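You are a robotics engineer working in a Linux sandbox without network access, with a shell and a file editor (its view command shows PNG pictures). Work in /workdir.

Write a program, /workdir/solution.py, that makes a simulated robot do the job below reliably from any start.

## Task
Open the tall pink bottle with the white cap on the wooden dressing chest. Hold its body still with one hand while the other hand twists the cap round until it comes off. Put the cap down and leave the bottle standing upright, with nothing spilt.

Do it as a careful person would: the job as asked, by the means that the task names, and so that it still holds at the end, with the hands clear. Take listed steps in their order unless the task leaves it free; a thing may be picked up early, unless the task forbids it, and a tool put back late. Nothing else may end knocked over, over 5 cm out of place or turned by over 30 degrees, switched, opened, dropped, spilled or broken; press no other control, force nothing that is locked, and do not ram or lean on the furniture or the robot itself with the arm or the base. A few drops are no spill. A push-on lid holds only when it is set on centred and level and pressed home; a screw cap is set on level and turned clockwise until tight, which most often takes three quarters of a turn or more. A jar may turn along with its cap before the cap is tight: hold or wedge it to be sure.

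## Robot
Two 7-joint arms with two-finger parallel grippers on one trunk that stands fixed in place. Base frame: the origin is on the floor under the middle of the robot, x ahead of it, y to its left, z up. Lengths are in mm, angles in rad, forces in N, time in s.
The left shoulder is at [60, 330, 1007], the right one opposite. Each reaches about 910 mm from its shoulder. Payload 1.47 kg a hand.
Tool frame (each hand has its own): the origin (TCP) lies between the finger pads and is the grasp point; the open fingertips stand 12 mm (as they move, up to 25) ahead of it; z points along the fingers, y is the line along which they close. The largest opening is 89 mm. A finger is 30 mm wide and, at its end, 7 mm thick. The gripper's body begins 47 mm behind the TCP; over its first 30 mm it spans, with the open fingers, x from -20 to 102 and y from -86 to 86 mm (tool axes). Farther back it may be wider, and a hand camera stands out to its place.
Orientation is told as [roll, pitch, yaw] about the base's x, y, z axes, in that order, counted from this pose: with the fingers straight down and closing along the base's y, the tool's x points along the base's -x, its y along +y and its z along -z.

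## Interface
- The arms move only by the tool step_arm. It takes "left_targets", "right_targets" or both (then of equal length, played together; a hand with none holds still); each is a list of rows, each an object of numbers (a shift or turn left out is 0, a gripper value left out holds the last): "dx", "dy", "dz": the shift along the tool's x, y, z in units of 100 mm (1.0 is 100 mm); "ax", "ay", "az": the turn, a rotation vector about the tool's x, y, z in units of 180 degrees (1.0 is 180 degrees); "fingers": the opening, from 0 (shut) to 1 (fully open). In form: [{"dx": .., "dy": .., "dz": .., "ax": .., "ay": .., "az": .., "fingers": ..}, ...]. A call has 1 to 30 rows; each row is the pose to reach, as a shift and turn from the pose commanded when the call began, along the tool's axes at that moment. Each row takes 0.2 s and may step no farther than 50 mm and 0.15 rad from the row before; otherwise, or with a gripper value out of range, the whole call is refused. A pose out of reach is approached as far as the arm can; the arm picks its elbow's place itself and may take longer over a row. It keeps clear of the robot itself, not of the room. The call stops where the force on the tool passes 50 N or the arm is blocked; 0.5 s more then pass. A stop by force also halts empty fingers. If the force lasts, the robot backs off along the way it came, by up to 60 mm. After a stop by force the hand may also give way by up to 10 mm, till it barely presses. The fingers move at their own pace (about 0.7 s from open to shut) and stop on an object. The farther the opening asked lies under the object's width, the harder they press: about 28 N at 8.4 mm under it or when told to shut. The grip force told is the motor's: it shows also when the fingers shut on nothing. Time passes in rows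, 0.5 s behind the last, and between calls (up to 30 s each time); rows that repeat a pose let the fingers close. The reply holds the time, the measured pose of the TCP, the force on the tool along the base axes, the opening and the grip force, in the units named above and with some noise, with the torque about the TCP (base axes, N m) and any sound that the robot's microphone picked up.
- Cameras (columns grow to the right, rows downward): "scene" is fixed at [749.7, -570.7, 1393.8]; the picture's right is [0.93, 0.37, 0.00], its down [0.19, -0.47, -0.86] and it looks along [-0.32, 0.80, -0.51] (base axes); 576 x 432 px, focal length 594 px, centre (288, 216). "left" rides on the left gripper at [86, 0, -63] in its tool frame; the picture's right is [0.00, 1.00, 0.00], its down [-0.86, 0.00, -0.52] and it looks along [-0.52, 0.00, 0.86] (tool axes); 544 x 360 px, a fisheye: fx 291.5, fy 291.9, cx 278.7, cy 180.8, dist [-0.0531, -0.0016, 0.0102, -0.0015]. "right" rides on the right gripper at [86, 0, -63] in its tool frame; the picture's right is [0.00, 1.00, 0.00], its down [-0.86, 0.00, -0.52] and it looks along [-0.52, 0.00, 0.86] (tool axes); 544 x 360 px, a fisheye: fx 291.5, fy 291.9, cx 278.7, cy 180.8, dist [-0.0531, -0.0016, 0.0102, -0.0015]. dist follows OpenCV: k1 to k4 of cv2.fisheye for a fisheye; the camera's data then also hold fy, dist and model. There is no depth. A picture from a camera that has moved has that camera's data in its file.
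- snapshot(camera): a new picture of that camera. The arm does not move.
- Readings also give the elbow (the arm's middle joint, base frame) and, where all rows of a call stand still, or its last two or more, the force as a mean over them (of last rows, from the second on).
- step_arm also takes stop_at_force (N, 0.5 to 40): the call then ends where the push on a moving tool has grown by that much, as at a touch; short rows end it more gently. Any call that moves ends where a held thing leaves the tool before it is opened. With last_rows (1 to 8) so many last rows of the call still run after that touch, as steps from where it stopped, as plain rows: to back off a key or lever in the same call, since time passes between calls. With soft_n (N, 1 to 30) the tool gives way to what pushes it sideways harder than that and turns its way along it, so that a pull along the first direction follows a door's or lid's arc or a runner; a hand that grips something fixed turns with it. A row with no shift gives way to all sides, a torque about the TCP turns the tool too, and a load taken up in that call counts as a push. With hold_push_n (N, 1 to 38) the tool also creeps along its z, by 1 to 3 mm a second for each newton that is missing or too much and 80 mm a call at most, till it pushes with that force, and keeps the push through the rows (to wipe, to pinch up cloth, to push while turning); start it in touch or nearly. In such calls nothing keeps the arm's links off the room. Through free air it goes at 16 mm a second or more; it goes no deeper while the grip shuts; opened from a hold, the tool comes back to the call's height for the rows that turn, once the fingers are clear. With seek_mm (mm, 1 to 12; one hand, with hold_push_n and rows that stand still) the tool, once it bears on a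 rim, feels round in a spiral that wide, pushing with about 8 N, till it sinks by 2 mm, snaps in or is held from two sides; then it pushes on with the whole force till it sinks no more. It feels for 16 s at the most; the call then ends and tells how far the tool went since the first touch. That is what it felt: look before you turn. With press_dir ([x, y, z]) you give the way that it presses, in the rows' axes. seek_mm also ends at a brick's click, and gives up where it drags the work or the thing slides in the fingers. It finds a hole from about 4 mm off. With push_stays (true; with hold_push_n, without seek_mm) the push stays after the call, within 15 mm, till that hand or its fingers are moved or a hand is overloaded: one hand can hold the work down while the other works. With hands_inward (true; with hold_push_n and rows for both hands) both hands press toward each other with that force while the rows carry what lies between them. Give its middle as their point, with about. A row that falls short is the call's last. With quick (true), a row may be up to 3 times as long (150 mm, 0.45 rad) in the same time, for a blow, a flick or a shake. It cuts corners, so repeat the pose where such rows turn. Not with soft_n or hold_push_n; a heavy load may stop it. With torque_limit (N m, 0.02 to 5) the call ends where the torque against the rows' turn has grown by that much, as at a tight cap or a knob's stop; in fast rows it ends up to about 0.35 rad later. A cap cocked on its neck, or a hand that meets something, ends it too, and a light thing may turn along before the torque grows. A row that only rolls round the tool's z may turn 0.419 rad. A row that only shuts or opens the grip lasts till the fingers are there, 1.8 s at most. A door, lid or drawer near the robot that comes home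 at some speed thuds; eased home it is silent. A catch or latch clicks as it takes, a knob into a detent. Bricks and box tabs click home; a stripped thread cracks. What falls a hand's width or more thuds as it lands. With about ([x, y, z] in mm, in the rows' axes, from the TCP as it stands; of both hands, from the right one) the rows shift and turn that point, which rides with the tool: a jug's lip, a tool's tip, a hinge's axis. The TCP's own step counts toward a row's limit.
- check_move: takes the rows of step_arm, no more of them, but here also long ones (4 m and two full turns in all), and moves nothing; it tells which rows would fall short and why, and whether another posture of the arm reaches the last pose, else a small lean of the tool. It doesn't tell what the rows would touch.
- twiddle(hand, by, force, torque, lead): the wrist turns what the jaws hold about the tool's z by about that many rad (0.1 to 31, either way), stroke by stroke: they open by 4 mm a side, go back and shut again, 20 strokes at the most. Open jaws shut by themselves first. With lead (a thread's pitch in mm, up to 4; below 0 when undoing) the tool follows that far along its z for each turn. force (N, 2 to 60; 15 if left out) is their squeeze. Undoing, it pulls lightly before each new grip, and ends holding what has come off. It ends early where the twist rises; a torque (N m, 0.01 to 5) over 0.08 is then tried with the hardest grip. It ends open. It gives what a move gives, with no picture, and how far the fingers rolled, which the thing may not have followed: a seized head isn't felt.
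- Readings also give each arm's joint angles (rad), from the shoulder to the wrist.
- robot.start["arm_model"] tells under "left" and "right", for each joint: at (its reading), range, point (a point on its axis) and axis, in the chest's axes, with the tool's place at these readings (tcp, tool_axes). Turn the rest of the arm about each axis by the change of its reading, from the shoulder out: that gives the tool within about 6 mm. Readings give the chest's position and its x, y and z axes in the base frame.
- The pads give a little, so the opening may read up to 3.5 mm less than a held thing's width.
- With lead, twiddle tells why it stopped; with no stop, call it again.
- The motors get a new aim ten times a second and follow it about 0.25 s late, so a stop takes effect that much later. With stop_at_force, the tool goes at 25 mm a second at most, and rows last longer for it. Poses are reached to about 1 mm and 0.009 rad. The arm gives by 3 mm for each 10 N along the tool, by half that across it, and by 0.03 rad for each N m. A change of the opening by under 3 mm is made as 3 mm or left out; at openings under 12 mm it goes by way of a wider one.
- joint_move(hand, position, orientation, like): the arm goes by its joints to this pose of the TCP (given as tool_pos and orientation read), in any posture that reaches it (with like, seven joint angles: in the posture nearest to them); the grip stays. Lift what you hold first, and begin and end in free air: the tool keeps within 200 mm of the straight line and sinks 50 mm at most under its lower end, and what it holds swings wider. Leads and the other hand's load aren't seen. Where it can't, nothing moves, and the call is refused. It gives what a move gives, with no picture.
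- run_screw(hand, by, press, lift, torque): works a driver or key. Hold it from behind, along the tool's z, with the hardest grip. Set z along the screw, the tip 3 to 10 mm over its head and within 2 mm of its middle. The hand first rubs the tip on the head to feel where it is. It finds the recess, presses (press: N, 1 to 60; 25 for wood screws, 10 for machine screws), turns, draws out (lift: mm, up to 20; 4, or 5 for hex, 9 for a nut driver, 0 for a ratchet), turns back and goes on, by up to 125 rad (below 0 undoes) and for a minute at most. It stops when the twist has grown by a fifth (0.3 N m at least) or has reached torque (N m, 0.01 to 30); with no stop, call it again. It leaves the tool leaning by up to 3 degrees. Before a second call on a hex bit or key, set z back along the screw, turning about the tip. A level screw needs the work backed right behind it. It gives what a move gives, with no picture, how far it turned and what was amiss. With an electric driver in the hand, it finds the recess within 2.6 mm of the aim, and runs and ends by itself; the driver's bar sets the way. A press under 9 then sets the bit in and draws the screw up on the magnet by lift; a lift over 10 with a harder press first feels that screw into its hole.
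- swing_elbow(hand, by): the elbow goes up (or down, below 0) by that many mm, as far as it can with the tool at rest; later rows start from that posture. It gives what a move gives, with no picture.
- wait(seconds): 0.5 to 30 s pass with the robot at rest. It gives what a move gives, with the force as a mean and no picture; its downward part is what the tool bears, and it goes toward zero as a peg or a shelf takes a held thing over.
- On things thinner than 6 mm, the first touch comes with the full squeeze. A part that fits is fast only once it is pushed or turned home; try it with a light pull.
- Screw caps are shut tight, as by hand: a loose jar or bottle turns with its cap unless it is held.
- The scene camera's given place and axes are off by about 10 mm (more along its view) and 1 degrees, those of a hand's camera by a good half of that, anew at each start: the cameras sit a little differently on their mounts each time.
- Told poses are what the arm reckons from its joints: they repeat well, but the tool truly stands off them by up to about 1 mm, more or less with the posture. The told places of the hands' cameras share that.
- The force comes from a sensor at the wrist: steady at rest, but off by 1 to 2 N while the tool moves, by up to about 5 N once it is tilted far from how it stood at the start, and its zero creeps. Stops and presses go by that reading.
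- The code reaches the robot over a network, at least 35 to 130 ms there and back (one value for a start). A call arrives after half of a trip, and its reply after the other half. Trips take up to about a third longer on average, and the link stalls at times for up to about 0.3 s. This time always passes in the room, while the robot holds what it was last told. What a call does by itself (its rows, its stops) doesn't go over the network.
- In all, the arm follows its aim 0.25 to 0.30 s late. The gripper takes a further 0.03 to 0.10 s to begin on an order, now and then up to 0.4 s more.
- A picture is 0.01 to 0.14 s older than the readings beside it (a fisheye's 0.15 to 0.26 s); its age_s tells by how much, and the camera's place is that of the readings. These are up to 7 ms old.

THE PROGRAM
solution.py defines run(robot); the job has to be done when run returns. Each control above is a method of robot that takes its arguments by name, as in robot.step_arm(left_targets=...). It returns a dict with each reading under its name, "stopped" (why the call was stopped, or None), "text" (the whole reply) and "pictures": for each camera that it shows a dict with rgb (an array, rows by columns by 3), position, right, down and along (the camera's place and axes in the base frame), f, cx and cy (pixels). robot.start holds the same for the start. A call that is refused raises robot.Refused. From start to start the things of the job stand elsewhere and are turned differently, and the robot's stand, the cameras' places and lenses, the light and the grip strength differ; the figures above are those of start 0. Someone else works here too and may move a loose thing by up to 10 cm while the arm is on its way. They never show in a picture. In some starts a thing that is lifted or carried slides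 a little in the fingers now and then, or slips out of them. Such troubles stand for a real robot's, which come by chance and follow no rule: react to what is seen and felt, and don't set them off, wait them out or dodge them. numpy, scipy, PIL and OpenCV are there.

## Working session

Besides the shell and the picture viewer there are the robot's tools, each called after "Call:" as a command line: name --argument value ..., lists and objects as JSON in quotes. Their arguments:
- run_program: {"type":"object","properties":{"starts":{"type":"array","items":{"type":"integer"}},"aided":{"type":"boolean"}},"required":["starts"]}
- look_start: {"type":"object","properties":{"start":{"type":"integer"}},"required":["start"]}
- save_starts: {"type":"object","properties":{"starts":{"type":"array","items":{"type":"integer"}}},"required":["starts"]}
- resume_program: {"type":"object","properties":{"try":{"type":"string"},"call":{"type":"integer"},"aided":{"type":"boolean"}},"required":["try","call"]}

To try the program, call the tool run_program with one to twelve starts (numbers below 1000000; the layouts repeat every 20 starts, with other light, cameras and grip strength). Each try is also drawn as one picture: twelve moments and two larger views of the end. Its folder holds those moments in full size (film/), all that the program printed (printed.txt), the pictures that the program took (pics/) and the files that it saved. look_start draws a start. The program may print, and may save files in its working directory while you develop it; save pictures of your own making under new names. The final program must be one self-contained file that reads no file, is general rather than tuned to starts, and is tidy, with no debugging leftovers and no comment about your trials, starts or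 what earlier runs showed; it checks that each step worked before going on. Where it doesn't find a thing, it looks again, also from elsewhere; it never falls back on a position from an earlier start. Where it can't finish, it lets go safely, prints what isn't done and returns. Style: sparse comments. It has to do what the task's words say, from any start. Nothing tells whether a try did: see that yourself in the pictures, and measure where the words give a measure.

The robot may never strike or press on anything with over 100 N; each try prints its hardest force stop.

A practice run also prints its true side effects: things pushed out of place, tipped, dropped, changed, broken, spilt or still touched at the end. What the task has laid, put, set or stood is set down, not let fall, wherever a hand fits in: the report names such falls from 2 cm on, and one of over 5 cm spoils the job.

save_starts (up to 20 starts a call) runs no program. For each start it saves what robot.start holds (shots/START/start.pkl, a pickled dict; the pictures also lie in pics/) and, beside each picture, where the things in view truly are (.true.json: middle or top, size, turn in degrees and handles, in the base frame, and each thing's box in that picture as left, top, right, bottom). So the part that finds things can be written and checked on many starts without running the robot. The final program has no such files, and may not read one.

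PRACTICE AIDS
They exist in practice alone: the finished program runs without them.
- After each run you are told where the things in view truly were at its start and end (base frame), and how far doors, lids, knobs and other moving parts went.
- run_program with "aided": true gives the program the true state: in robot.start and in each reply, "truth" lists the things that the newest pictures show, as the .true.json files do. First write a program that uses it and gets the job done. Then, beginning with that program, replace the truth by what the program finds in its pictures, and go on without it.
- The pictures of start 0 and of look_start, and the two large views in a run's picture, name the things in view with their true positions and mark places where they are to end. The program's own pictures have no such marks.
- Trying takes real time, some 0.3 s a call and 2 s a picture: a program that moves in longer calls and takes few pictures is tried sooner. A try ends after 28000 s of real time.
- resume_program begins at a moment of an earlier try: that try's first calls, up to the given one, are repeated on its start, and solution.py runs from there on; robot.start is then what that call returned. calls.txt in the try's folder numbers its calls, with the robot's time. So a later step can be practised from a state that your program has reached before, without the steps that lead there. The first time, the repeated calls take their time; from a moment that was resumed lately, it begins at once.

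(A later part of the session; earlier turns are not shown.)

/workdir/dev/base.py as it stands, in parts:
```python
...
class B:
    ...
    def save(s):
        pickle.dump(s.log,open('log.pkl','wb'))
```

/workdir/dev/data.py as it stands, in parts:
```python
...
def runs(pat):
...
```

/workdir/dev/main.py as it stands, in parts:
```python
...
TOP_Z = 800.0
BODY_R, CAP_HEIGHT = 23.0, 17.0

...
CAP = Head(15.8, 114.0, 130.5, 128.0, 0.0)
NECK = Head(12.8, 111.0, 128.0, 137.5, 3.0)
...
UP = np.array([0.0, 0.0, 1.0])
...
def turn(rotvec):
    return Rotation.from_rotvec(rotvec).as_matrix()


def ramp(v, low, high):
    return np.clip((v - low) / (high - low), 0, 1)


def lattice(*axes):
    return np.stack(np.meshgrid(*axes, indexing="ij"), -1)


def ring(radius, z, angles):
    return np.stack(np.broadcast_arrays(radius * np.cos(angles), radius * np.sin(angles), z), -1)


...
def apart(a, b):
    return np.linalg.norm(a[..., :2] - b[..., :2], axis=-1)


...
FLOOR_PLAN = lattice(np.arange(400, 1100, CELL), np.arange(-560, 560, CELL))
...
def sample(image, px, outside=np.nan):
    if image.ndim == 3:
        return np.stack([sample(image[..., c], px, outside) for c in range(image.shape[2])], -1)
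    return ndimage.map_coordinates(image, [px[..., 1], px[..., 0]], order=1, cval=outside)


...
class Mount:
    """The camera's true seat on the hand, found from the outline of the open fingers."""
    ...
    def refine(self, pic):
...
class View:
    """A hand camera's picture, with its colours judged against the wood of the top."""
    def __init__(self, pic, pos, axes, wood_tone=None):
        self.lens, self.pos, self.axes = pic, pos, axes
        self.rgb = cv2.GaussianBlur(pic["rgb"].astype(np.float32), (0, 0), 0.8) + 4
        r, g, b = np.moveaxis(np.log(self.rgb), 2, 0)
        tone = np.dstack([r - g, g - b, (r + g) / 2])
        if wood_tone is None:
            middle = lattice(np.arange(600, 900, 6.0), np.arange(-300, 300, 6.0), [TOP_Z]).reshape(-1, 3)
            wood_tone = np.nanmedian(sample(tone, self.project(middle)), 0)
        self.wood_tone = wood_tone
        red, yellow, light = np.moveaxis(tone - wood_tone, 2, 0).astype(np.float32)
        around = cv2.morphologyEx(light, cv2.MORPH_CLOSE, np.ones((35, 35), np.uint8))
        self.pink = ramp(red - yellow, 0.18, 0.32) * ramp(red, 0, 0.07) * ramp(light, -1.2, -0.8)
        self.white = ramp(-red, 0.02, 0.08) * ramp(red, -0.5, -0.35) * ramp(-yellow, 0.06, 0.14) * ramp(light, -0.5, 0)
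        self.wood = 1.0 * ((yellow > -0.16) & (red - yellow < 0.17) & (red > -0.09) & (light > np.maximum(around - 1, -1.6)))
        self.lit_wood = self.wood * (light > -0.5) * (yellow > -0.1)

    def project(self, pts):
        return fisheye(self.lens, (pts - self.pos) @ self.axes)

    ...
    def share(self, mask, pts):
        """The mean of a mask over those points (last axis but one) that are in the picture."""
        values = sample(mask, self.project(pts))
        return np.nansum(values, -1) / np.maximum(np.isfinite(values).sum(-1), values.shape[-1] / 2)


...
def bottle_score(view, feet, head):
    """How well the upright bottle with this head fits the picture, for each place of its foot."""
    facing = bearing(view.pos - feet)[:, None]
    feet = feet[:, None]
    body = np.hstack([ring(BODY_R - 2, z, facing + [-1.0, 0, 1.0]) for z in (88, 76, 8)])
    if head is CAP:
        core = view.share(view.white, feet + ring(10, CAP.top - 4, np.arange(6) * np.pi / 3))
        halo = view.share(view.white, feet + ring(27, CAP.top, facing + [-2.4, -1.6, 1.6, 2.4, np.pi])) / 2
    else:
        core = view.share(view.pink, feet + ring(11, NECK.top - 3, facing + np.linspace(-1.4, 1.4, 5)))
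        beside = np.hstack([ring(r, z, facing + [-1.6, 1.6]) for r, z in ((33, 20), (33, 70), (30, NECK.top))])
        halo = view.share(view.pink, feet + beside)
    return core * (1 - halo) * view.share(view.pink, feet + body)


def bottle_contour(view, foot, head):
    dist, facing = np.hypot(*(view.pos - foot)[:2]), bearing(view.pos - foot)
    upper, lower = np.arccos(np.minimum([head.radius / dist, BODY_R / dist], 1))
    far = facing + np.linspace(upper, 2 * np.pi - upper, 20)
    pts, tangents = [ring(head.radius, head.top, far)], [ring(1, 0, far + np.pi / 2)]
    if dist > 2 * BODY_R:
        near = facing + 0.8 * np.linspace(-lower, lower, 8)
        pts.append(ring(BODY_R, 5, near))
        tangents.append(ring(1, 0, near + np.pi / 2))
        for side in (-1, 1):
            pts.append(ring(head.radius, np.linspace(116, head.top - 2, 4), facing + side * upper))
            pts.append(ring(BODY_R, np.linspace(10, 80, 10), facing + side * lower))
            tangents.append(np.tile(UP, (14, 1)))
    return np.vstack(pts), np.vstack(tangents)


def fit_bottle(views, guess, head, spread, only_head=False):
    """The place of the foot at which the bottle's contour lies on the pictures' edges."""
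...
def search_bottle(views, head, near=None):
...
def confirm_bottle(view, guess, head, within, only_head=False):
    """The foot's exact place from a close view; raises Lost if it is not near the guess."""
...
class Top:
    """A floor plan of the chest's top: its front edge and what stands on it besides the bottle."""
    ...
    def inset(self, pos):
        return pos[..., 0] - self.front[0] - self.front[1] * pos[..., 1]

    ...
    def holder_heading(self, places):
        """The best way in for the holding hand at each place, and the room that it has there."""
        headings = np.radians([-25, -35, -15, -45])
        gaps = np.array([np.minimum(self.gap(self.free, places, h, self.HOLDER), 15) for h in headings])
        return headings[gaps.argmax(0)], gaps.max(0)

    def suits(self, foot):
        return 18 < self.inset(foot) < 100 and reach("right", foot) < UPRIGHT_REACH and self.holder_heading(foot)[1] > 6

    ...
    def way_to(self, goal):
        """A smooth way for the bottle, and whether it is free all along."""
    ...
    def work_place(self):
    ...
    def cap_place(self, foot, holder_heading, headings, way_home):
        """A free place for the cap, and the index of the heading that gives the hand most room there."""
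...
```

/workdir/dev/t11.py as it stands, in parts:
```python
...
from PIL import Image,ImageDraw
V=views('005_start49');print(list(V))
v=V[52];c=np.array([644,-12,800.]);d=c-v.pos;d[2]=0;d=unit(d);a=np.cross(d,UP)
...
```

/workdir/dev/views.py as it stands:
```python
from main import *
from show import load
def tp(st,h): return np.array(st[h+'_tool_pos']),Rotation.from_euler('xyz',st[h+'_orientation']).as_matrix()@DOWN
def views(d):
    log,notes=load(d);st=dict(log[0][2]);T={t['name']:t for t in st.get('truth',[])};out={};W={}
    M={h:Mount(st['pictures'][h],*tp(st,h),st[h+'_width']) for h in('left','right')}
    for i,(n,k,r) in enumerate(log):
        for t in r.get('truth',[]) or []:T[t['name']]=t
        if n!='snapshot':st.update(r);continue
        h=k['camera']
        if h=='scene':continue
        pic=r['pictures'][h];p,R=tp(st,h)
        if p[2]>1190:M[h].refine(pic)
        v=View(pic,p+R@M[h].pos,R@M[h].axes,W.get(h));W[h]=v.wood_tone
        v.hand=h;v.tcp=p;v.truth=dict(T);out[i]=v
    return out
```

Call:
run_program --starts '[55]' --aided true

```text
start 55: the program ran to its end; ended at 111 s after 81 calls; force stops 0; side effects: none; picture: runs/007_start55/film.png
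truly, at the start (base frame, mm): rose water bottle middle [701.0, 147.0, 864.0], turned -3.0 degrees; laundry door lever middle [431.0, 558.0, 1021.0], turned to -0.0 degrees (shut 0.0, open 40.0); rose water bottle cap middle [701.0, 147.0, 923.0], turned -3.0 degrees; laundry door middle [719.0, 568.0, 999.0], turned to 92.0 degrees (shut 0.0, open 100.0); comb middle [648.0, 225.0, 802.0], turned -95.0 degrees; stand of gel nail tips middle [688.0, -235.0, 812.0], turned -90.0 degrees
truly, at the end (base frame, mm): rose water bottle middle [698.0, 263.0, 864.0], turned -7.0 degrees; rose water bottle cap middle [698.0, 263.0, 923.0], turned -7.0 degrees; comb middle [648.0, 225.0, 802.0], turned -95.0 degrees; hair dryer middle [841.0, 210.0, 840.0], turned -90.0 degrees; hair dryer switch middle [863.0, 250.0, 845.0], turned to -11.0 degrees (shut -11.0, open 11.0); dressing chest left top drawer middle [771.0, 217.0, 678.0], slid to 0.0 (shut 0.0, open 351.0); laundry door middle [719.0, 568.0, 999.0], turned to 92.0 degrees (shut 0.0, open 100.0); hair dryer cord middle [1022.0, 206.0, 819.0]; lipstick middle [827.0, -75.0, 836.0], turned -90.0 degrees; hair dryer wall switch middle [1068.0, 292.0, 980.0], turned to 11.0 degrees (shut -11.0, open 11.0); hair dryer plug middle [1069.0, 355.0, 980.0], turned -90.0 degrees; nail polish bottle middle [767.0, -105.0, 835.0], turned -90.0 degrees; dressing chest left third drawer middle [771.0, 217.0, 530.0], slid to 0.0 (shut 0.0, open 351.0); laundry door lever middle [431.0, 558.0, 1021.0], turned to -0.0 degrees (shut 0.0, open 40.0)
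truly, parts that move: laundry door lever turns from 0 (shut) to 40 (open) degrees: -0 at the start, -0 to -0 on the way, -0 at the end; laundry door turns from 0 (shut) to 100 (open) degrees: 92 at the start, 92 to 92 on the way, 92 at the end; hair dryer switch turns from -11 (shut) to 11 (open) degrees: -11 at the start, -11 to -11 on the way, -11 at the end; dressing chest left top drawer slides from 0 (shut) to 351 (open) mm: 0 at the start, 0 to 0 on the way, 0 at the end; dressing chest right top drawer slides from 0 (shut) to 351 (open) mm: 0 at the start, 0 to 0 on the way, 0 at the end; hair dryer wall switch turns from -11 (shut) to 11 (open) degrees: 11 at the start, 11 to 11 on the way, 11 at the end; dressing chest left third drawer slides from 0 (shut) to 351 (open) mm: 0 at the start, 0 to 0 on the way, 0 at the end; nail curing lamp start button slides from 0 (shut) to 3 (open) mm: -0 at the start, -0 to -0 on the way, -0 at the end
pre [675. 128. 960.] w 88.8 F [0.  0.9 0.6] rel [ 26.  19. -96.] 0
None
lift [701. 147. 963.] w 31.2 F [-0.1  0.6 -1. ] rel [  0.  -0. -64.] 0
stopped in row 8 (right hand): the held thing left the tool; the commanded pose is now the measured one
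carry [700.  78. 964.] w 0.0 F [0.  0.7 0.5] rel [   1.   10. -100.] 0
None
carry [700.   8. 964.] w 0.0 F [0.1 0.8 0.6] rel [   2.   80. -100.] 0
down [700.   8. 919.] w 0.0 F [-0.3  0.7  0.9] rel [  2.  80. -55.] 0
pre [674. -11. 959.] w 88.8 F [-0.1  0.8  0.5] rel [ 28.  99. -95.] 0
None
lift [703.  88. 964.] w 31.2 F [-0.1  0.5 -1.1] rel [ -1.  -0. -65.] 0
None
carry [702. 158. 964.] w 31.2 F [ 0.1  0.7 -0.9] rel [ -1.   0. -65.] 0
None
carry [702. 228. 963.] w 31.2 F [ 0.1  0.7 -0.9] rel [ -1.   0. -64.] 0
down [702. 228. 929.] w 31.2 F [0.  1.4 0.8] rel [ -0.  -0. -65.] 0
pre [676. 209. 960.] w 88.8 F [0.  1.  0.3] rel [ 26.  19. -96.] 0
stopped in row 5 (right hand): the held thing left the tool; the commanded pose is now the measured one
lift [702. 228. 963.] w 0.0 F [-0.2  0.6  0.4] rel [ -2.   0. -99.] 0
None
carry [702. 158. 962.] w 0.0 F [-0.5  0.8  0.7] rel [ -2.  70. -98.] 0
None
carry [702.  88. 962.] w 0.0 F [0.  1.1 0.3] rel [ -2. 140. -98.] 0
down [702.  88. 918.] w 0.0 F [-0.5  0.7  0.3] rel [ -2. 140. -54.] 0
pre [676.  69. 960.] w 88.8 F [0.  0.5 0.6] rel [ 24. 159. -96.] 0
None
lift [700. 228. 962.] w 31.2 F [-0.3  1.1 -1. ] rel [ -0.  -0. -64.] 0
it fell short
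carry [700. 262. 963.] w 31.2 F [-0.5  0.9 -0.7] rel [ -1.  -0. -64.] 0
it fell short
carry [699. 263. 963.] w 31.2 F [-0.3  0.6 -1. ] rel [ -0.  -1. -64.] 0
down [699. 263. 928.] w 31.2 F [0.1 1.1 1.1] rel [ -0.  -1. -64.] 0
```

```bash
cd /workdir/dev && cat > draw.py <<'EOF'
from main import *
def draw(top,foot,way=None,hd=None,cap=None,ch=None,name='',truth=None):
    im=np.dstack([top.taken*200,(top.inset(FLOOR_PLAN)>0)*60,(top.inset(FLOOR_PLAN)>0)*60]).astype('u1')
    im=cv2.resize(im,None,fx=2,fy=2,interpolation=0)
    P=lambda p:(int((p[1]+560)/2+1),int((p[0]-400)/2+1))
    cv2.circle(im,P(foot),11,(255,255,0));w=foot
    if way is not None:
        cv2.polylines(im,[np.array([P(p) for p in way])],False,(255,255,0));w=way[-1];cv2.circle(im,P(w),11,(255,0,255))
    if hd is not None:
        for d in Top.HOLDER:cv2.circle(im,P(w[:2]+turn(hd*UP)[:2,:2]@d[:2]),int(d[2]/2),(0,160,255))
    if cap is not None:
        for d in Top.TWISTER_LOW:cv2.circle(im,P(cap[:2]+turn(ch*UP)[:2,:2]@d[:2]),int(d[2]/2),(0,255,0))
    for n,t in (truth or {}).items():
        if 795<t['centre'][2]<900:cv2.circle(im,P(t['centre']),2,(255,255,255),-1)
    im=im[::-1,::-1].copy();cv2.putText(im,name,(5,15),0,.5,(255,255,255));return im
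EOF
cat > t20.py <<'EOF'
from views import *
from draw import draw
from PIL import Image
V=views('006_start51');v=[V[4],V[6],V[9]];f=np.array([684.3,-76.6,799.1])
top=Top(v,f);print(top.front,{n:t['centre'] for n,t in V[9].truth.items() if 795<t['centre'][2]<900})
a=draw(top,f,truth=V[9].truth)
ims=[np.clip(x.rgb,0,255).astype('u1') for x in v]
a=cv2.resize(a,(544,360))
Image.fromarray(np.vstack([np.hstack([a,ims[0]]),np.hstack(ims[1:])])).save('../pics/a.png')
EOF
python3 t20.py
```

```text
[538.  -0.] {'rose water bottle': [685.0, -76.0, 864.0], 'comb': [598.0, 175.0, 802.0], 'nail polish bottle': [618.0, -155.0, 835.0], 'lipstick': [678.0, -125.0, 836.0], 'stand of gel nail tips': [638.0, -285.0, 812.0], 'nail curing lamp start button': [823.0, -330.0, 890.0], 'hair dryer': [791.0, 160.0, 840.0], 'hair dryer switch': [813.0, 200.0, 845.0], 'nail curing lamp': [838.0, -285.0, 844.0], 'nail curing lamp cord': [985.0, -278.0, 846.0]}
```

View /workdir/pics/a.png

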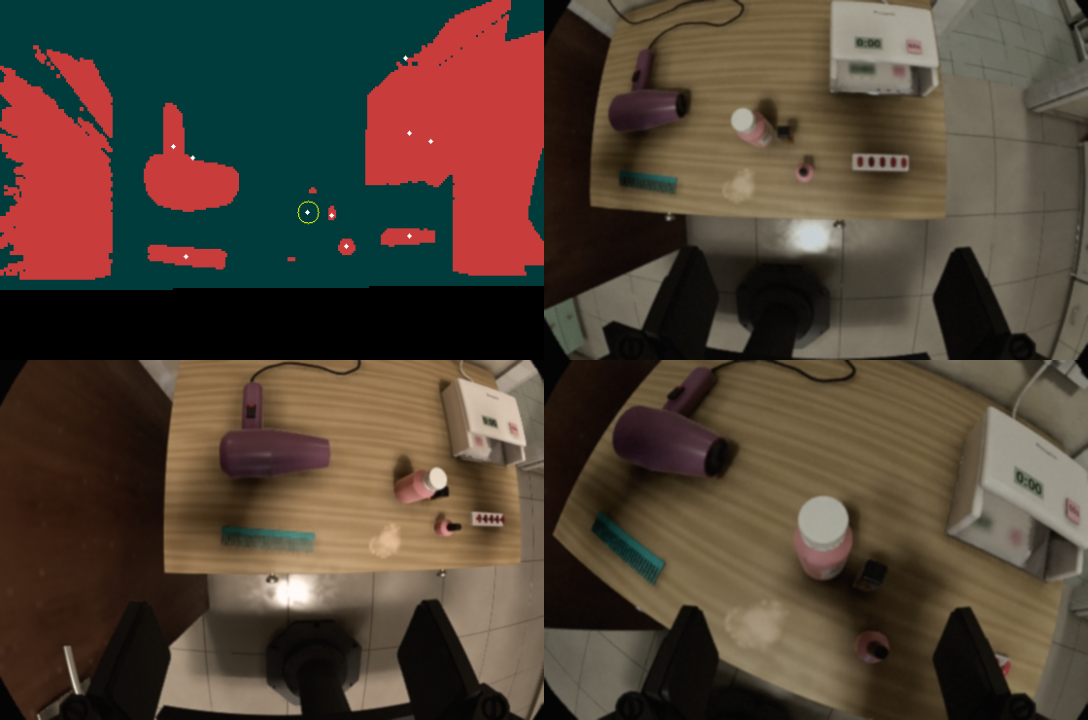

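```bash
cd /workdir/dev && cat data.py && cat > allviews.py <<'EOF'
from main import *
from data import runs
from views import views,tp
import pickle,glob,os
def build():
    out={}
    for name,S,truth in runs('003_*'):
        M={};V=[]
        S=[s for s in S if s['cam']!='scene'][:5]
        for k,s in enumerate(S):
            h=s['cam'];p,R=tp(s['state'],h)
            if h not in M:M[h]=Mount(s['pic'],p,R,s['state'][h+'_width']);continue
            if k<4:M[h].refine(s['pic'])
            V.append((h,s['pic'],p+R@M[h].pos,R@M[h].axes))
        out[name]=(V,truth)
    for d in sorted(glob.glob('/workdir/runs/*/log2.pkl')):
        name=d.split('/')[-2]
        V=list(views(name).values())[:3]
        if len(V)==3 and V[2].truth: out[name]=([(v.hand,v.lens,v.pos,v.axes) for v in V],V[2].truth)
    pickle.dump(out,open('allviews.pkl','wb'))
def load():
    for name,(V,truth) in pickle.load(open('/workdir/dev/allviews.pkl','rb')).items():
        W={};vs=[]
        for h,pic,p,a in V:
            v=View(pic,p,a,W.get(h));W[h]=v.wood_tone;vs.append(v)
        yield name,vs,truth
if __name__=='__main__':build()
EOF
python3 allviews.py; cat > t21.py <<'EOF'
from allviews import *
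np.set_printoptions(precision=2,suppress=True,linewidth=200)
def tone(v):
    r,g,b=np.moveaxis(np.log(v.rgb),2,0);return np.dstack([r-g,g-b,(r+g)/2])-v.wood_tone
for name,V,T in load():
    c=np.array(T['comb']['centre'])+[-3,-225,-2.]
    pts=c+lattice(np.arange(-14,15,2.),np.arange(-14,15,2.),[0.]).reshape(-1,3)
    s=''
    for v in V[:2]:
        t=sample(tone(v),v.project(pts));w=np.nanmean(sample(v.wood,v.project(pts)))
        s+=' stain %s w%.2f'%(np.nanpercentile(t,[5],0)[0],w)+' L%.2f'%np.nanmedian(t[:,2])
    v=V[0];c=np.array(T['stand of gel nail tips']['centre'],float)
    t=sample(tone(v),v.project(c+lattice(np.arange(-10,11,2.),np.arange(-45,46,2.),[0.]).reshape(-1,3)));t=t[t[:,2]>np.percentile(t[:,2],60)]
    print(name[4:],s,'| stand',np.median(t,0))
EOF
python3 t21.py
```

```text
import pickle,glob,numpy as np
from kin import load
def runs(pat):
    for d in sorted(glob.glob('/workdir/runs/'+pat)):
        try: log=pickle.load(open(d+'/log.pkl','rb'))
        except Exception: continue
        last={};truth={};S=[]
        for tag,rep in log:
            for t in rep.get('truth',[]) or []: truth[t['name']]=t
            last={**last,**{k:v for k,v in rep.items() if k not in('pictures','truth')}}
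            for c,p in rep.get('pictures',{}).items():
                S.append(dict(cam=c,pic=p,state=last,truth=dict(truth),start=tag=='start'))
        yield d.split('/')[-1],S,truth
start20  stain [-0.08 -0.15  0.26] w0.99 L0.42 stain [-0.08 -0.17  0.29] w0.76 L0.45 | stand [-0.08 -0.26  0.27]
start23  stain [-0.07 -0.16  0.2 ] w0.90 L0.39 stain [-0.07 -0.16  0.29] w1.00 L0.45 | stand [-0.1  -0.27  0.2 ]
start26  stain [-0.06 -0.15  0.2 ] w1.00 L0.39 stain [-0.06 -0.16  0.28] w0.86 L0.47 | stand [-0.08 -0.27  0.22]
start27  stain [-0.07 -0.16  0.27] w1.00 L0.45 stain [-0.07 -0.17  0.28] w0.81 L0.47 | stand [-0.08 -0.27  0.25]
start28  stain [-0.06 -0.16  0.31] w0.93 L0.46 stain [-0.07 -0.16  0.37] w0.74 L0.48 | stand [-0.08 -0.27  0.3 ]
start29  stain [-0.05 -0.14  0.2 ] w1.00 L0.43 stain [-0.05 -0.15  0.23] w1.00 L0.48 | stand [-0.1  -0.27  0.27]
start31  stain [-0.06 -0.16  0.21] w0.99 L0.40 stain [-0.06 -0.15  0.26] w1.00 L0.44 | stand [-0.09 -0.26  0.24]
start32  stain [-0.07 -0.17  0.36] w0.70 L0.55 stain [-0.07 -0.16  0.38] w0.91 L0.55 | stand [-0.1  -0.28  0.32]
start34  stain [-0.06 -0.15  0.19] w1.00 L0.40 stain [-0.06 -0.15  0.31] w1.00 L0.47 | stand [-0.08 -0.26  0.24]
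start35  stain [-0.05 -0.14  0.25] w1.00 L0.45 stain [-0.05 -0.15  0.29] w1.00 L0.48 | stand [-0.09 -0.27  0.29]
start38  stain [-0.06 -0.17  0.28] w0.64 L0.50 stain [-0.06 -0.16  0.41] w0.85 L0.54 | stand [-0.1  -0.29  0.28]
start39  stain [-0.07 -0.18  0.34] w0.59 L0.53 stain [-0.07 -0.16  0.36] w0.90 L0.56 | stand [-0.1  -0.29  0.33]
start40  stain [-0.05 -0.15  0.29] w1.00 L0.46 stain [-0.06 -0.16  0.35] w1.00 L0.51 | stand [-0.08 -0.27  0.27]
start49  stain [-0.06 -0.15  0.34] w1.00 L0.48 stain [-0.06 -0.15  0.27] w1.00 L0.47 | stand [-0.09 -0.28  0.25]
start48  stain [-0.06 -0.15  0.21] w1.00 L0.39 stain [-0.07 -0.16  0.28] w0.93 L0.47 | stand [-0.08 -0.27  0.26]
start51  stain [-0.07 -0.18  0.3 ] w0.48 L0.45 stain [-0.07 -0.16  0.3 ] w0.87 L0.47 | stand [-0.1  -0.29  0.26]
start55  stain [-0.05 -0.14  0.21] w1.00 L0.42 stain [-0.06 -0.15  0.27] w1.00 L0.45 | stand [-0.08 -0.26  0.24]
start60  stain [-0.07 -0.15  0.28] w1.00 L0.45 stain [-0.07 -0.16  0.35] w0.91 L0.49 | stand [-0.09 -0.27  0.3 ]
start55  stain [-0.05 -0.14  0.22] w1.00 L0.42 stain [-0.06 -0.15  0.27] w1.00 L0.44 | stand [-0.08 -0.26  0.24]
```

```bash
cd /workdir/dev && python3 - <<'EOF'
s=open('main.py').read()
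old='''        self.wood = 1.0 * ((yellow > -0.16) & (red - yellow < 0.17) & (red > -0.09) & (light > np.maximum(around - 1, -1.6)))
'''
new='''        pale = ramp(light, 0.1, 0.25)
        warm = (yellow > -0.16 - 0.055 * pale) & (red > -0.09 - 0.03 * pale)
        self.wood = 1.0 * (warm & (red - yellow < 0.17) & (light > np.maximum(around - 1, -1.6)))
'''
assert old in s
open('main.py','w').write(s.replace(old,new))
EOF
cat > t22.py <<'EOF'
from allviews import *
from draw import draw
from PIL import Image
np.set_printoptions(precision=0,suppress=True,linewidth=200)
ims=[]
for name,V,T in load():
    if name.startswith('007') or name in('005_start49','006_start60','005_start40'):continue
    f=np.r_[T['rose water bottle']['centre'][:2],800.]
    top=Top(V,f);way=None;w=f;free=None
    try:
        if not top.suits(f):
            w=np.r_[top.work_place(),800];way,free=top.way_to(w)
        hd,room=top.holder_heading(w);H=.4+np.linspace(2.6,-2.6,21)
        cap,k=top.cap_place(w,hd,H,top.way_to(w)[0])
        print(name,w,free,np.degrees(hd),room,cap)
        im=draw(top,f,way,hd,cap,H[k],name,T)
    except Exception as e:print(name,e);im=draw(top,f,name=name,truth=T)
    ims.append(im[60:,60:-60]);cv2.putText(ims[-1],name,(5,15),0,.5,(255,255,255))
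while len(ims)%3:ims.append(ims[0]*0)
Image.fromarray(np.vstack([np.hstack(ims[i:i+3]) for i in range(0,len(ims),3)])).save('../pics/a.png')
EOF
python3 t22.py
```

```text
003_start20 [572.  20. 800.] True -14.999999999999998 15.0 [652. -88. 800.]
003_start23 [608. -40. 800.] True -25.0 15.0 [ 704. -136.  800.]
003_start26 [556.  32. 800.] True -14.999999999999998 15.0 [ 664. -124.  800.]
003_start27 [ 548. -125.  800.] None -25.0 15.0 [668. -68. 800.]
003_start28 [544. -92. 800.] True -25.0 15.0 [604.  68. 800.]
003_start29 [644. -12. 800.] True -25.0 15.0 [ 636. -172.  800.]
003_start31 [612. -52. 800.] True -25.0 15.0 [ 584. -252.  800.]
003_start32 [624. -76. 800.] True -14.999999999999998 15.0 [ 712. -156.  800.]
003_start34 [596. -16. 800.] True -25.0 15.0 [ 584. -160.  800.]
003_start35 [644. -80. 800.] True -25.0 15.0 [ 632. -208.  800.]
003_start38 [624. -80. 800.] True -14.999999999999998 15.0 [ 592. -252.  800.]
003_start39 [624. -80. 800.] True -14.999999999999998 15.0 [ 648. -216.  800.]
006_start48 [544. -88. 800.] True -25.0 15.0 [600.  72. 800.]
006_start51 [612. -52. 800.] True -25.0 15.0 [ 584. -252.  800.]
006_start55 [644. -80. 800.] True -25.0 15.0 [ 632. -208.  800.]
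```

View /workdir/pics/a.png

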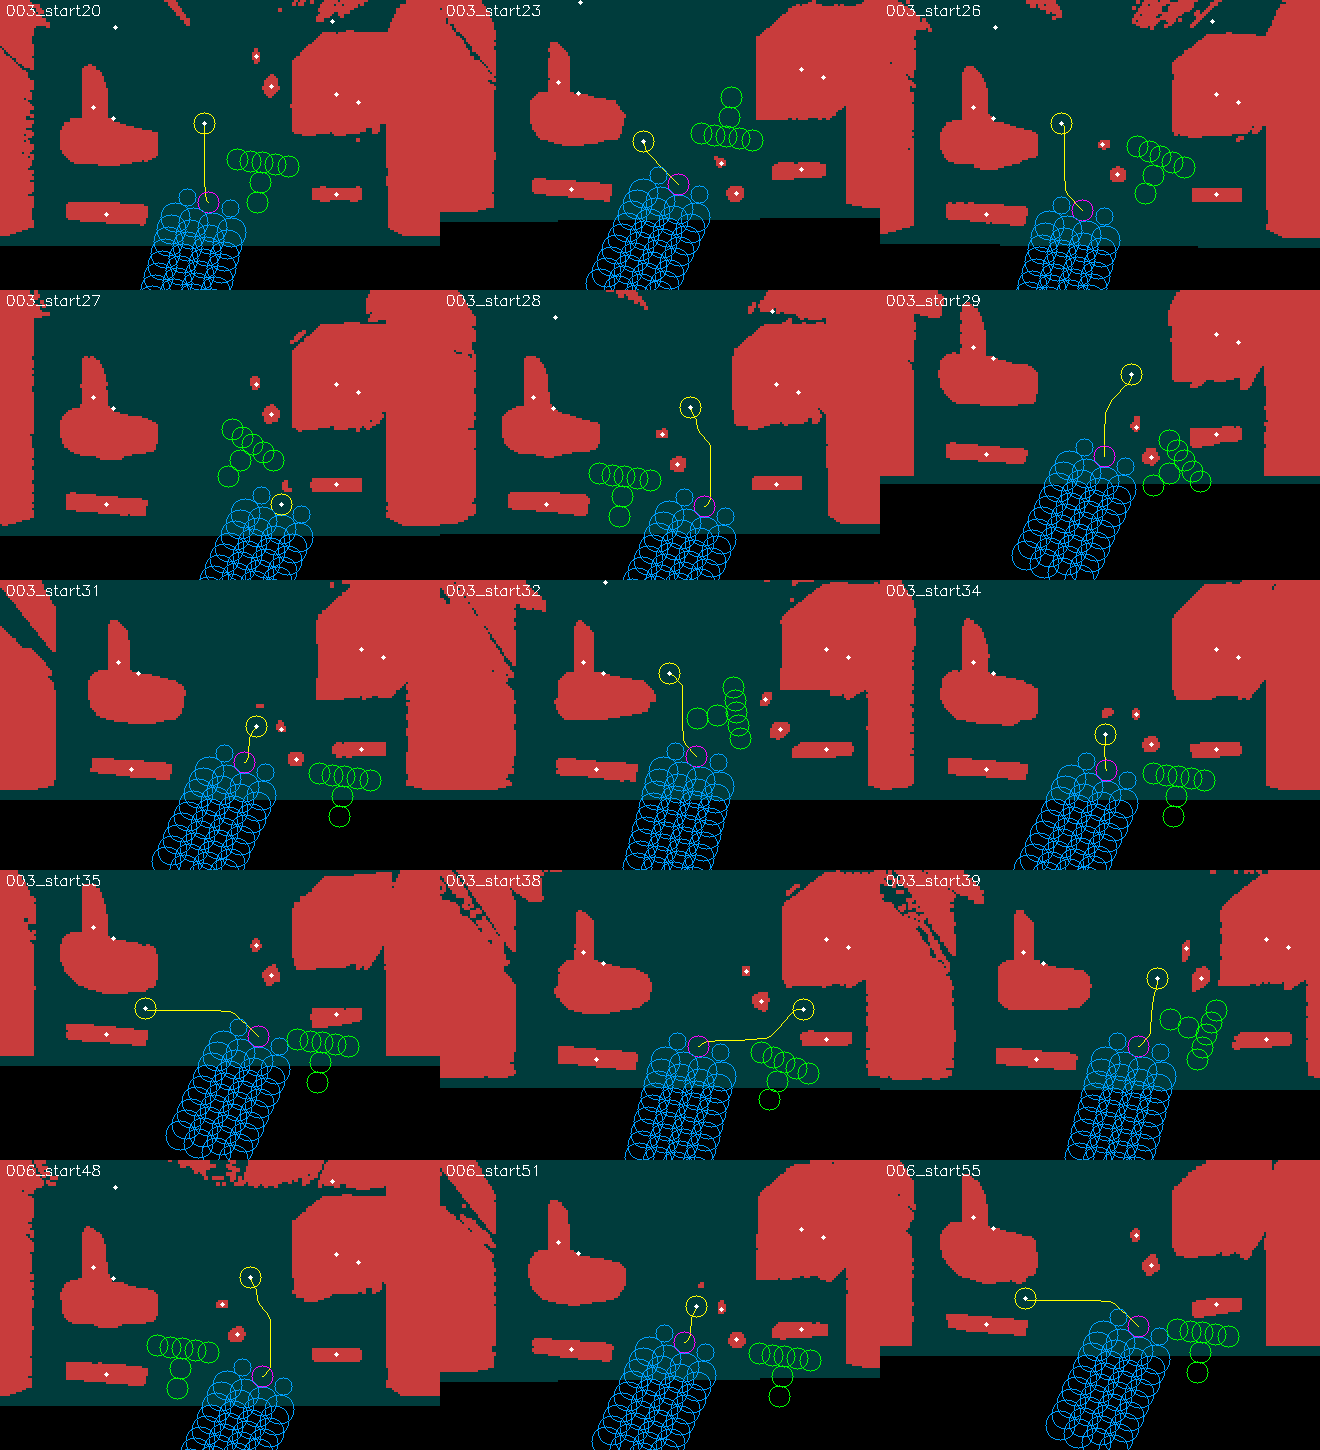

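```bash
cd /workdir/dev && cat > t23.py <<'EOF'
from views import *
from PIL import Image
np.set_printoptions(precision=1,suppress=True,linewidth=200)
V=views('006_start55');ims=[]
for i in (58,60,63,66,75,85,88,97):
    v=V[i];f=np.r_[v.truth['rose water bottle']['centre'][:2],800.]
    pts,_=bottle_contour(v,f,NECK);px=v.project(f+pts);c=v.project(f+[0,0,85]);R=int(np.abs(px-c).max()*1.25)+4
    k=320/(2*R);M=np.array([[k,0,160-k*c[0]],[0,k,160-k*c[1]]])
    im=cv2.warpAffine(np.clip(v.lens['rgb']*1.3,0,255).astype('u1'),M,(320,320),flags=cv2.INTER_CUBIC)
    for p in px:cv2.circle(im,tuple(np.round(M[:,:2]@p+M[:,2]).astype(int)),1,(0,255,0),-1)
    g=fit_bottle([v],f,NECK,np.array([3,3,1.]));g2=fit_bottle([v],f,NECK,np.array([3,3,.01]))
    print(i,g-f,g2-f,bottle_score(v,f[None],NECK));ims.append(im)
Image.fromarray(np.vstack([np.hstack(ims[:4]),np.hstack(ims[4:])])).save('../pics/a.png')
EOF
python3 t23.py
```

```text
58 [-1.5 -1.3 -1.7] [-1.7 -1.8 -0. ] [0.7]
60 [ 1.9  2.2 -0.8] [ 1.8  2.7 -0. ] [0.7]
63 [-1.   0.2 -4.9] [-2.1 -0.6 -0. ] [0.7]
66 [-0.9 -0.1 -4.8] [-1.6 -1.3 -0. ] [0.6]
75 [ 0.2  0.3 -0.6] [ 0.   0.3 -0. ] [0.5]
85 [-0.9  0.1 -3.9] [-0.9  0.  -0. ] [0.5]
88 [-0.2  0.6  0.3] [-0.2  0.7 -0. ] [0.3]
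97 [-1.3  0.6  2.2] [-0.9  0.9  0. ] [0.5]
```

View /workdir/pics/a.png

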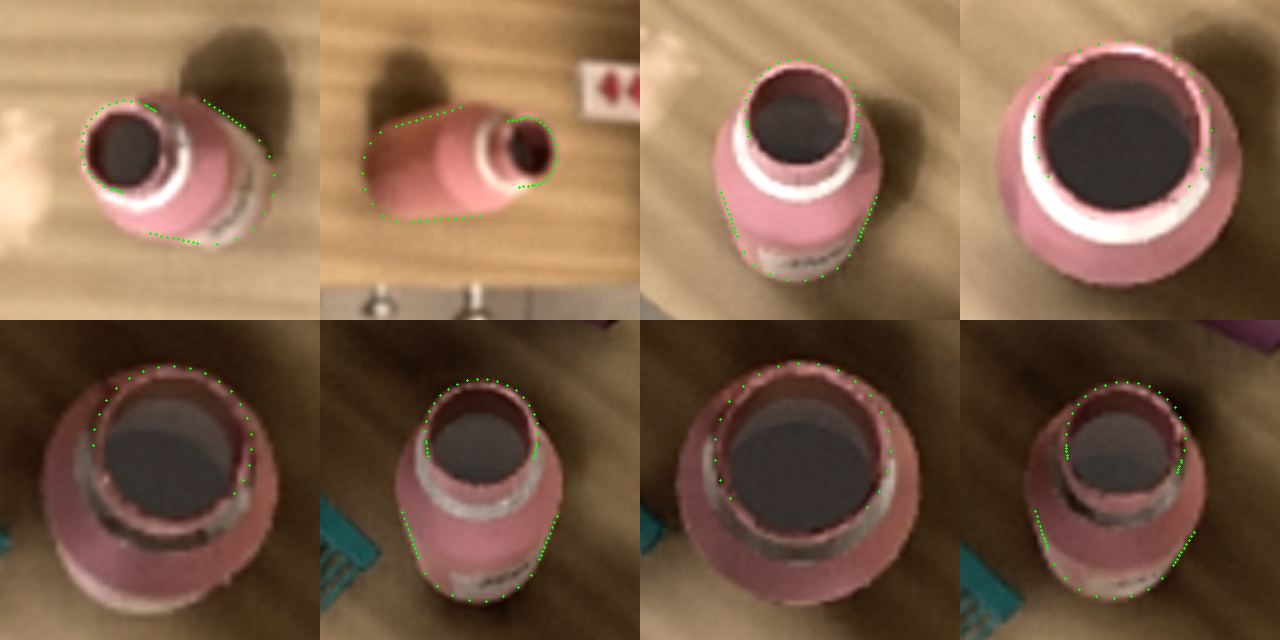

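```bash
cd /workdir/dev && python3 - <<'EOF'
s=open('main.py').read()
def rep(a,b):
    global s
    assert s.count(a)==1,a
    s=s.replace(a,b)
rep('''        self.lit_wood =''','''        self.hollow = ramp(-light, 0.5, 0.8) * (1 - self.wood)
        self.lit_wood =''')
rep('''        core = view.share(view.pink, feet + ring(11, NECK.top - 3, facing + np.linspace(-1.4, 1.4, 5)))
''','''        core = view.share(view.hollow, feet + ring(8, NECK.top, np.arange(6) * np.pi / 3))
''')
rep('''    far = facing + np.linspace(upper, 2 * np.pi - upper, 20)
    pts, tangents = [ring(head.radius, head.top, far)], [ring(1, 0, far + np.pi / 2)]
''','''    hidden = upper if head is CAP else 0.1
    rim = facing + np.linspace(hidden, 2 * np.pi - hidden, 24)
    pts, tangents = [ring(CAP.radius if head is CAP else MOUTH_R, head.top, rim)], [ring(1, 0, rim + np.pi / 2)]
''')
rep('''            pts.append(ring(head.radius, np.linspace(116, head.top - 2, 4), facing + side * upper))
            pts.append(ring(BODY_R, np.linspace(10, 80, 10), facing + side * lower))
            tangents.append(np.tile(UP, (14, 1)))
''','''            pts.append(ring(BODY_R, np.linspace(10, 80, 10), facing + side * lower))
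            if head is CAP:
                pts.append(ring(CAP.radius, np.linspace(116, CAP.top - 2, 4), facing + side * upper))
        tangents.append(np.tile(UP, (len(np.vstack(pts)) - len(np.vstack(tangents)), 1)))
''')
rep("BODY_R, CAP_HEIGHT = 23.0, 17.0","BODY_R, MOUTH_R = 23.0, 11.3")
open('main.py','w').write(s)
EOF
cat > t24.py <<'EOF'
from views import *
import main,glob
np.set_printoptions(precision=1,suppress=True,linewidth=200)
E={}
for d in ['005_start40','005_start49','006_start48','006_start55','006_start60']:
  for i,v in views(d).items():
    T=v.truth;b=T['rose water bottle'];f=np.r_[b['centre'][:2],800.]
    head=CAP if T['rose water bottle cap']['centre'][2]>900 else NECK
    if apart(v.tcp,f)>300 or (head is NECK and v.tcp[2]<1000 and abs(v.axes[2,2])>.8 and apart(v.tcp,f)>90 and v.tcp[2]<980):continue
    if head is NECK:
        o=[]
        for r in (10.8,11.3,11.8):
            main.MOUTH_R=r;o.append(fit_bottle([v],f+[1.5,-1.5,0],NECK,np.array([3,3,3.]))-f)
        main.MOUTH_R=11.3
        try:c=confirm_bottle(v,f+[4,-3,0],NECK,8)-f
        except Lost:c=None
        s=search_bottle([v],NECK,f)
        print(d,i,*o,bottle_score(v,f[None],NECK).round(2),bottle_score(v,f[None],CAP).round(2),c,None if s is None else s-f)
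    else:
        k='far' if v.tcp[2]>1100 else 'level' if v.tcp[2]<900 else 'near'
        E.setdefault(k,[]).append([apart(fit_bottle([v],f+[1,1,0],CAP,np.array([3,3,z]),apart(v.tcp,f)<20),f) for z in(.01,1)]+[bottle_score(v,f[None],NECK)[0]])
for k,e in E.items():print(k,np.mean(e,0),np.max(e,0))
EOF
python3 t24.py
```

```text
005_start49 52 [-1.2  0.  -0.2] [-1.2  0.  -0.4] [-1.1 -0.  -0.4] [0.] [0.] None None
006_start55 58 [-1.2 -0.   0.4] [-1.   0.4 -2. ] [-1.   0.1 -3.4] [0.6] [0.] [-1.2  0.  -0.5] [-1.2  0.  -0.5]
006_start55 60 [1.5 0.6 1.4] [1.7 0.2 0.4] [ 2.  -0.3 -0.7] [0.6] [0.] [1.8 0.  0.1] [1.7 0.1 0.2]
006_start55 63 [-1.5 -0.1  1.5] [-1.2  0.1 -0.6] [-0.6  0.6 -3.2] [0.6] [0.] [-1.2  0.1 -0.3] [-1.2  0.1 -0.3]
006_start55 66 [-1.9 -0.7  9.8] [-1.2 -0.3  3.9] [-0.6  0.2 -2.1] [0.8] [0.] [-1.1 -0.2  2.6] [-1.1 -0.2  2.6]
006_start55 75 [-3.2 -0.8 20.7] [-2.5 -0.7 16.3] [-1.5 -0.5 10.3] [0.9] [0.] [-0.9 -0.4  2.4] [-1.1 -0.7  1.4]
006_start55 82 [ 0.5 -0.6  2.6] [ 0.5 -0.2  2.9] [0.7 0.1 2.6] [0.7] [0.] [ 1.  -0.5  0.3] [ 0.9 -0.4  0.4]
006_start55 85 [-1.4 -0.5  1.8] [-1.2 -0.3 -0. ] [-0.9 -0.  -1. ] [0.7] [0.] [-1.2 -0.3 -0. ] [-1.2 -0.3 -0. ]
006_start55 88 [-2.7 -1.1 21.9] [-2.1 -0.7 16.5] [-1.5 -0.3 11.1] [1.] [0.] [-1.2 -0.8  3.8] [-1.2 -0.8  3.8]
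006_start55 97 [-1.8  0.3 10.4] [-1.8  0.2  8.5] [-1.8  0.2  7. ] [0.8] [0.] [-1.5  0.4  2.9] [-1.5  0.4  2.9]
006_start60 60 [ 0.8  0.6 -2.4] [ 0.7  1.4 -4. ] [ 0.7  2.1 -5.4] [0.8] [0.] [ 0.9 -0.2 -1. ] [ 0.9 -0.1 -1. ]
006_start60 62 [ 2.5 -0.3  1.8] [ 2.3 -0.8 -0.1] [ 2.3 -1.2 -1.6] [0.6] [0.] [ 2.3 -0.8 -0. ] [ 2.3 -0.8  0. ]
006_start60 65 [0.5 0.3 0.3] [ 0.6  0.4 -1.6] [ 1.1  0.7 -3.8] [0.6] [0.] [ 0.5  0.4 -1.1] [ 0.5  0.4 -1.1]
006_start60 68 [-0.7 -0.   8.5] [-0.1  0.3  2.6] [ 0.4  0.7 -3.2] [0.9] [0.] [-0.1  0.4  2. ] [-0.1  0.4  2. ]
006_start60 78 [ 1.6  0.7 -1.9] [ 1.6  1.6 -3.5] [ 1.7  2.3 -4.9] [0.7] [0.] [ 1.8  0.3 -0.8] [ 1.8  0.3 -0.9]
006_start60 80 [ 2.7 -0.3  2.4] [ 2.5 -0.8  0.5] [ 2.4 -1.3 -1.3] [0.5] [0.] [ 2.5 -1.   0.1] [ 2.5 -1.   0.1]
006_start60 83 [0.4 0.5 0.6] [ 0.6  0.6 -1.4] [ 1.   0.9 -3.5] [0.6] [0.] [ 0.5  0.6 -0.9] [ 0.5  0.6 -0.9]
006_start60 86 [-0.7  0.1  8.8] [-0.2  0.5  3. ] [ 0.3  0.8 -2.8] [1.] [0.] [-0.1  0.5  2.1] [-0.1  0.5  2.1]
006_start60 96 [ 1.8  0.4 -2.9] [ 1.8  1.2 -4.5] [ 1.9  1.9 -5.7] [0.7] [0.] [ 2.1 -0.6 -1. ] [ 2.1 -0.5 -1. ]
006_start60 98 [ 2.1 -0.2  1.7] [ 1.9 -0.7 -0.2] [ 1.9 -1.2 -2. ] [0.6] [0.] [ 2.  -0.7 -0. ] [ 2.  -0.7 -0. ]
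006_start60 101 [0.5 0.2 0.9] [ 0.7  0.4 -1.1] [ 1.1  0.6 -3. ] [0.5] [0.] [ 0.6  0.4 -0.8] [ 0.6  0.4 -0.7]
006_start60 104 [-0.8 -0.2  9.1] [-0.3  0.1  3.3] [ 0.2  0.4 -2.5] [0.9] [0.] [-0.2  0.1  2.3] [-0.2  0.1  2.3]
006_start60 114 [ 1.1 -0.3 -1.6] [ 1.   0.7 -3.5] [ 1.1  1.2 -4.6] [0.8] [0.] [ 1.2 -0.7 -0.7] [ 1.2 -0.7 -0.8]
006_start60 116 [ 2.1 -0.5  2.4] [ 1.8 -1.   0.5] [ 1.8 -1.1 -0.6] [0.6] [0.] [ 1.8 -1.1  0.1] [ 1.8 -1.1  0.1]
006_start60 119 [0.1 0.  1. ] [ 0.3  0.2 -1.1] [ 0.7  0.4 -3.2] [0.5] [0.] [ 0.2  0.1 -0.8] None
006_start60 122 [-1.  -0.2  8.7] [-0.4  0.1  2.9] [ 0.2  0.4 -3. ] [0.8] [0.] [-0.3  0.1  2.2] [-0.3  0.1  2.2]
006_start60 132 [ 1.  -0.3 -1.2] [ 1.   0.5 -3. ] [ 1.   1.3 -4.4] [0.8] [0.] [ 1.1 -0.6 -0.7] [ 1.1 -0.6 -0.7]
006_start60 134 [ 2.8 -0.3  2.1] [ 2.6 -0.7  0.6] [ 2.7 -0.4 -0.7] [0.6] [0.] [ 2.6 -0.9  0.1] [ 2.6 -0.9  0.2]
006_start60 137 [ 0.3 -0.2  0.4] [ 0.5 -0.1 -1.6] [ 0.9  0.2 -3.7] [0.5] [0.] [ 0.4 -0.1 -1.1] None
006_start60 140 [-1.  -0.8  8.9] [-0.5 -0.5  3.1] [ 0.1 -0.1 -2.7] [0.8] [0.] [-0.4 -0.4  2.3] [-0.4 -0.4  2.2]
006_start60 150 [ 1.6  0.2 -1.6] [ 1.6  0.9 -3. ] [ 1.7  1.5 -4.3] [0.7] [0.] [ 1.8 -0.3 -0.7] [ 1.8 -0.3 -0.7]
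006_start60 152 [ 2.3 -0.7  2.6] [ 2.1 -1.1  0.9] [ 2.1 -1.4 -0.5] [0.6] [0.] [ 2.  -1.4  0.1] [ 2.  -1.4  0.1]
006_start60 155 [0.4 0.2 0.3] [ 0.5  0.4 -1.8] [ 1.   0.6 -4.1] [0.7] [0.] [ 0.4  0.3 -1.2] [ 0.4  0.3 -1.2]
006_start60 158 [-0.8 -0.6  8.9] [-0.3 -0.3  3. ] [ 0.2  0.1 -2.8] [0.9] [0.] [-0.2 -0.3  2.3] [-0.2 -0.3  2.3]
far [2.  2.1 0. ] [3.8 3.6 0. ]
near [0.8 1.1 0. ] [1.8 2.5 0. ]
level [1.3 0.8 0. ] [4.4 1.4 0. ]
```

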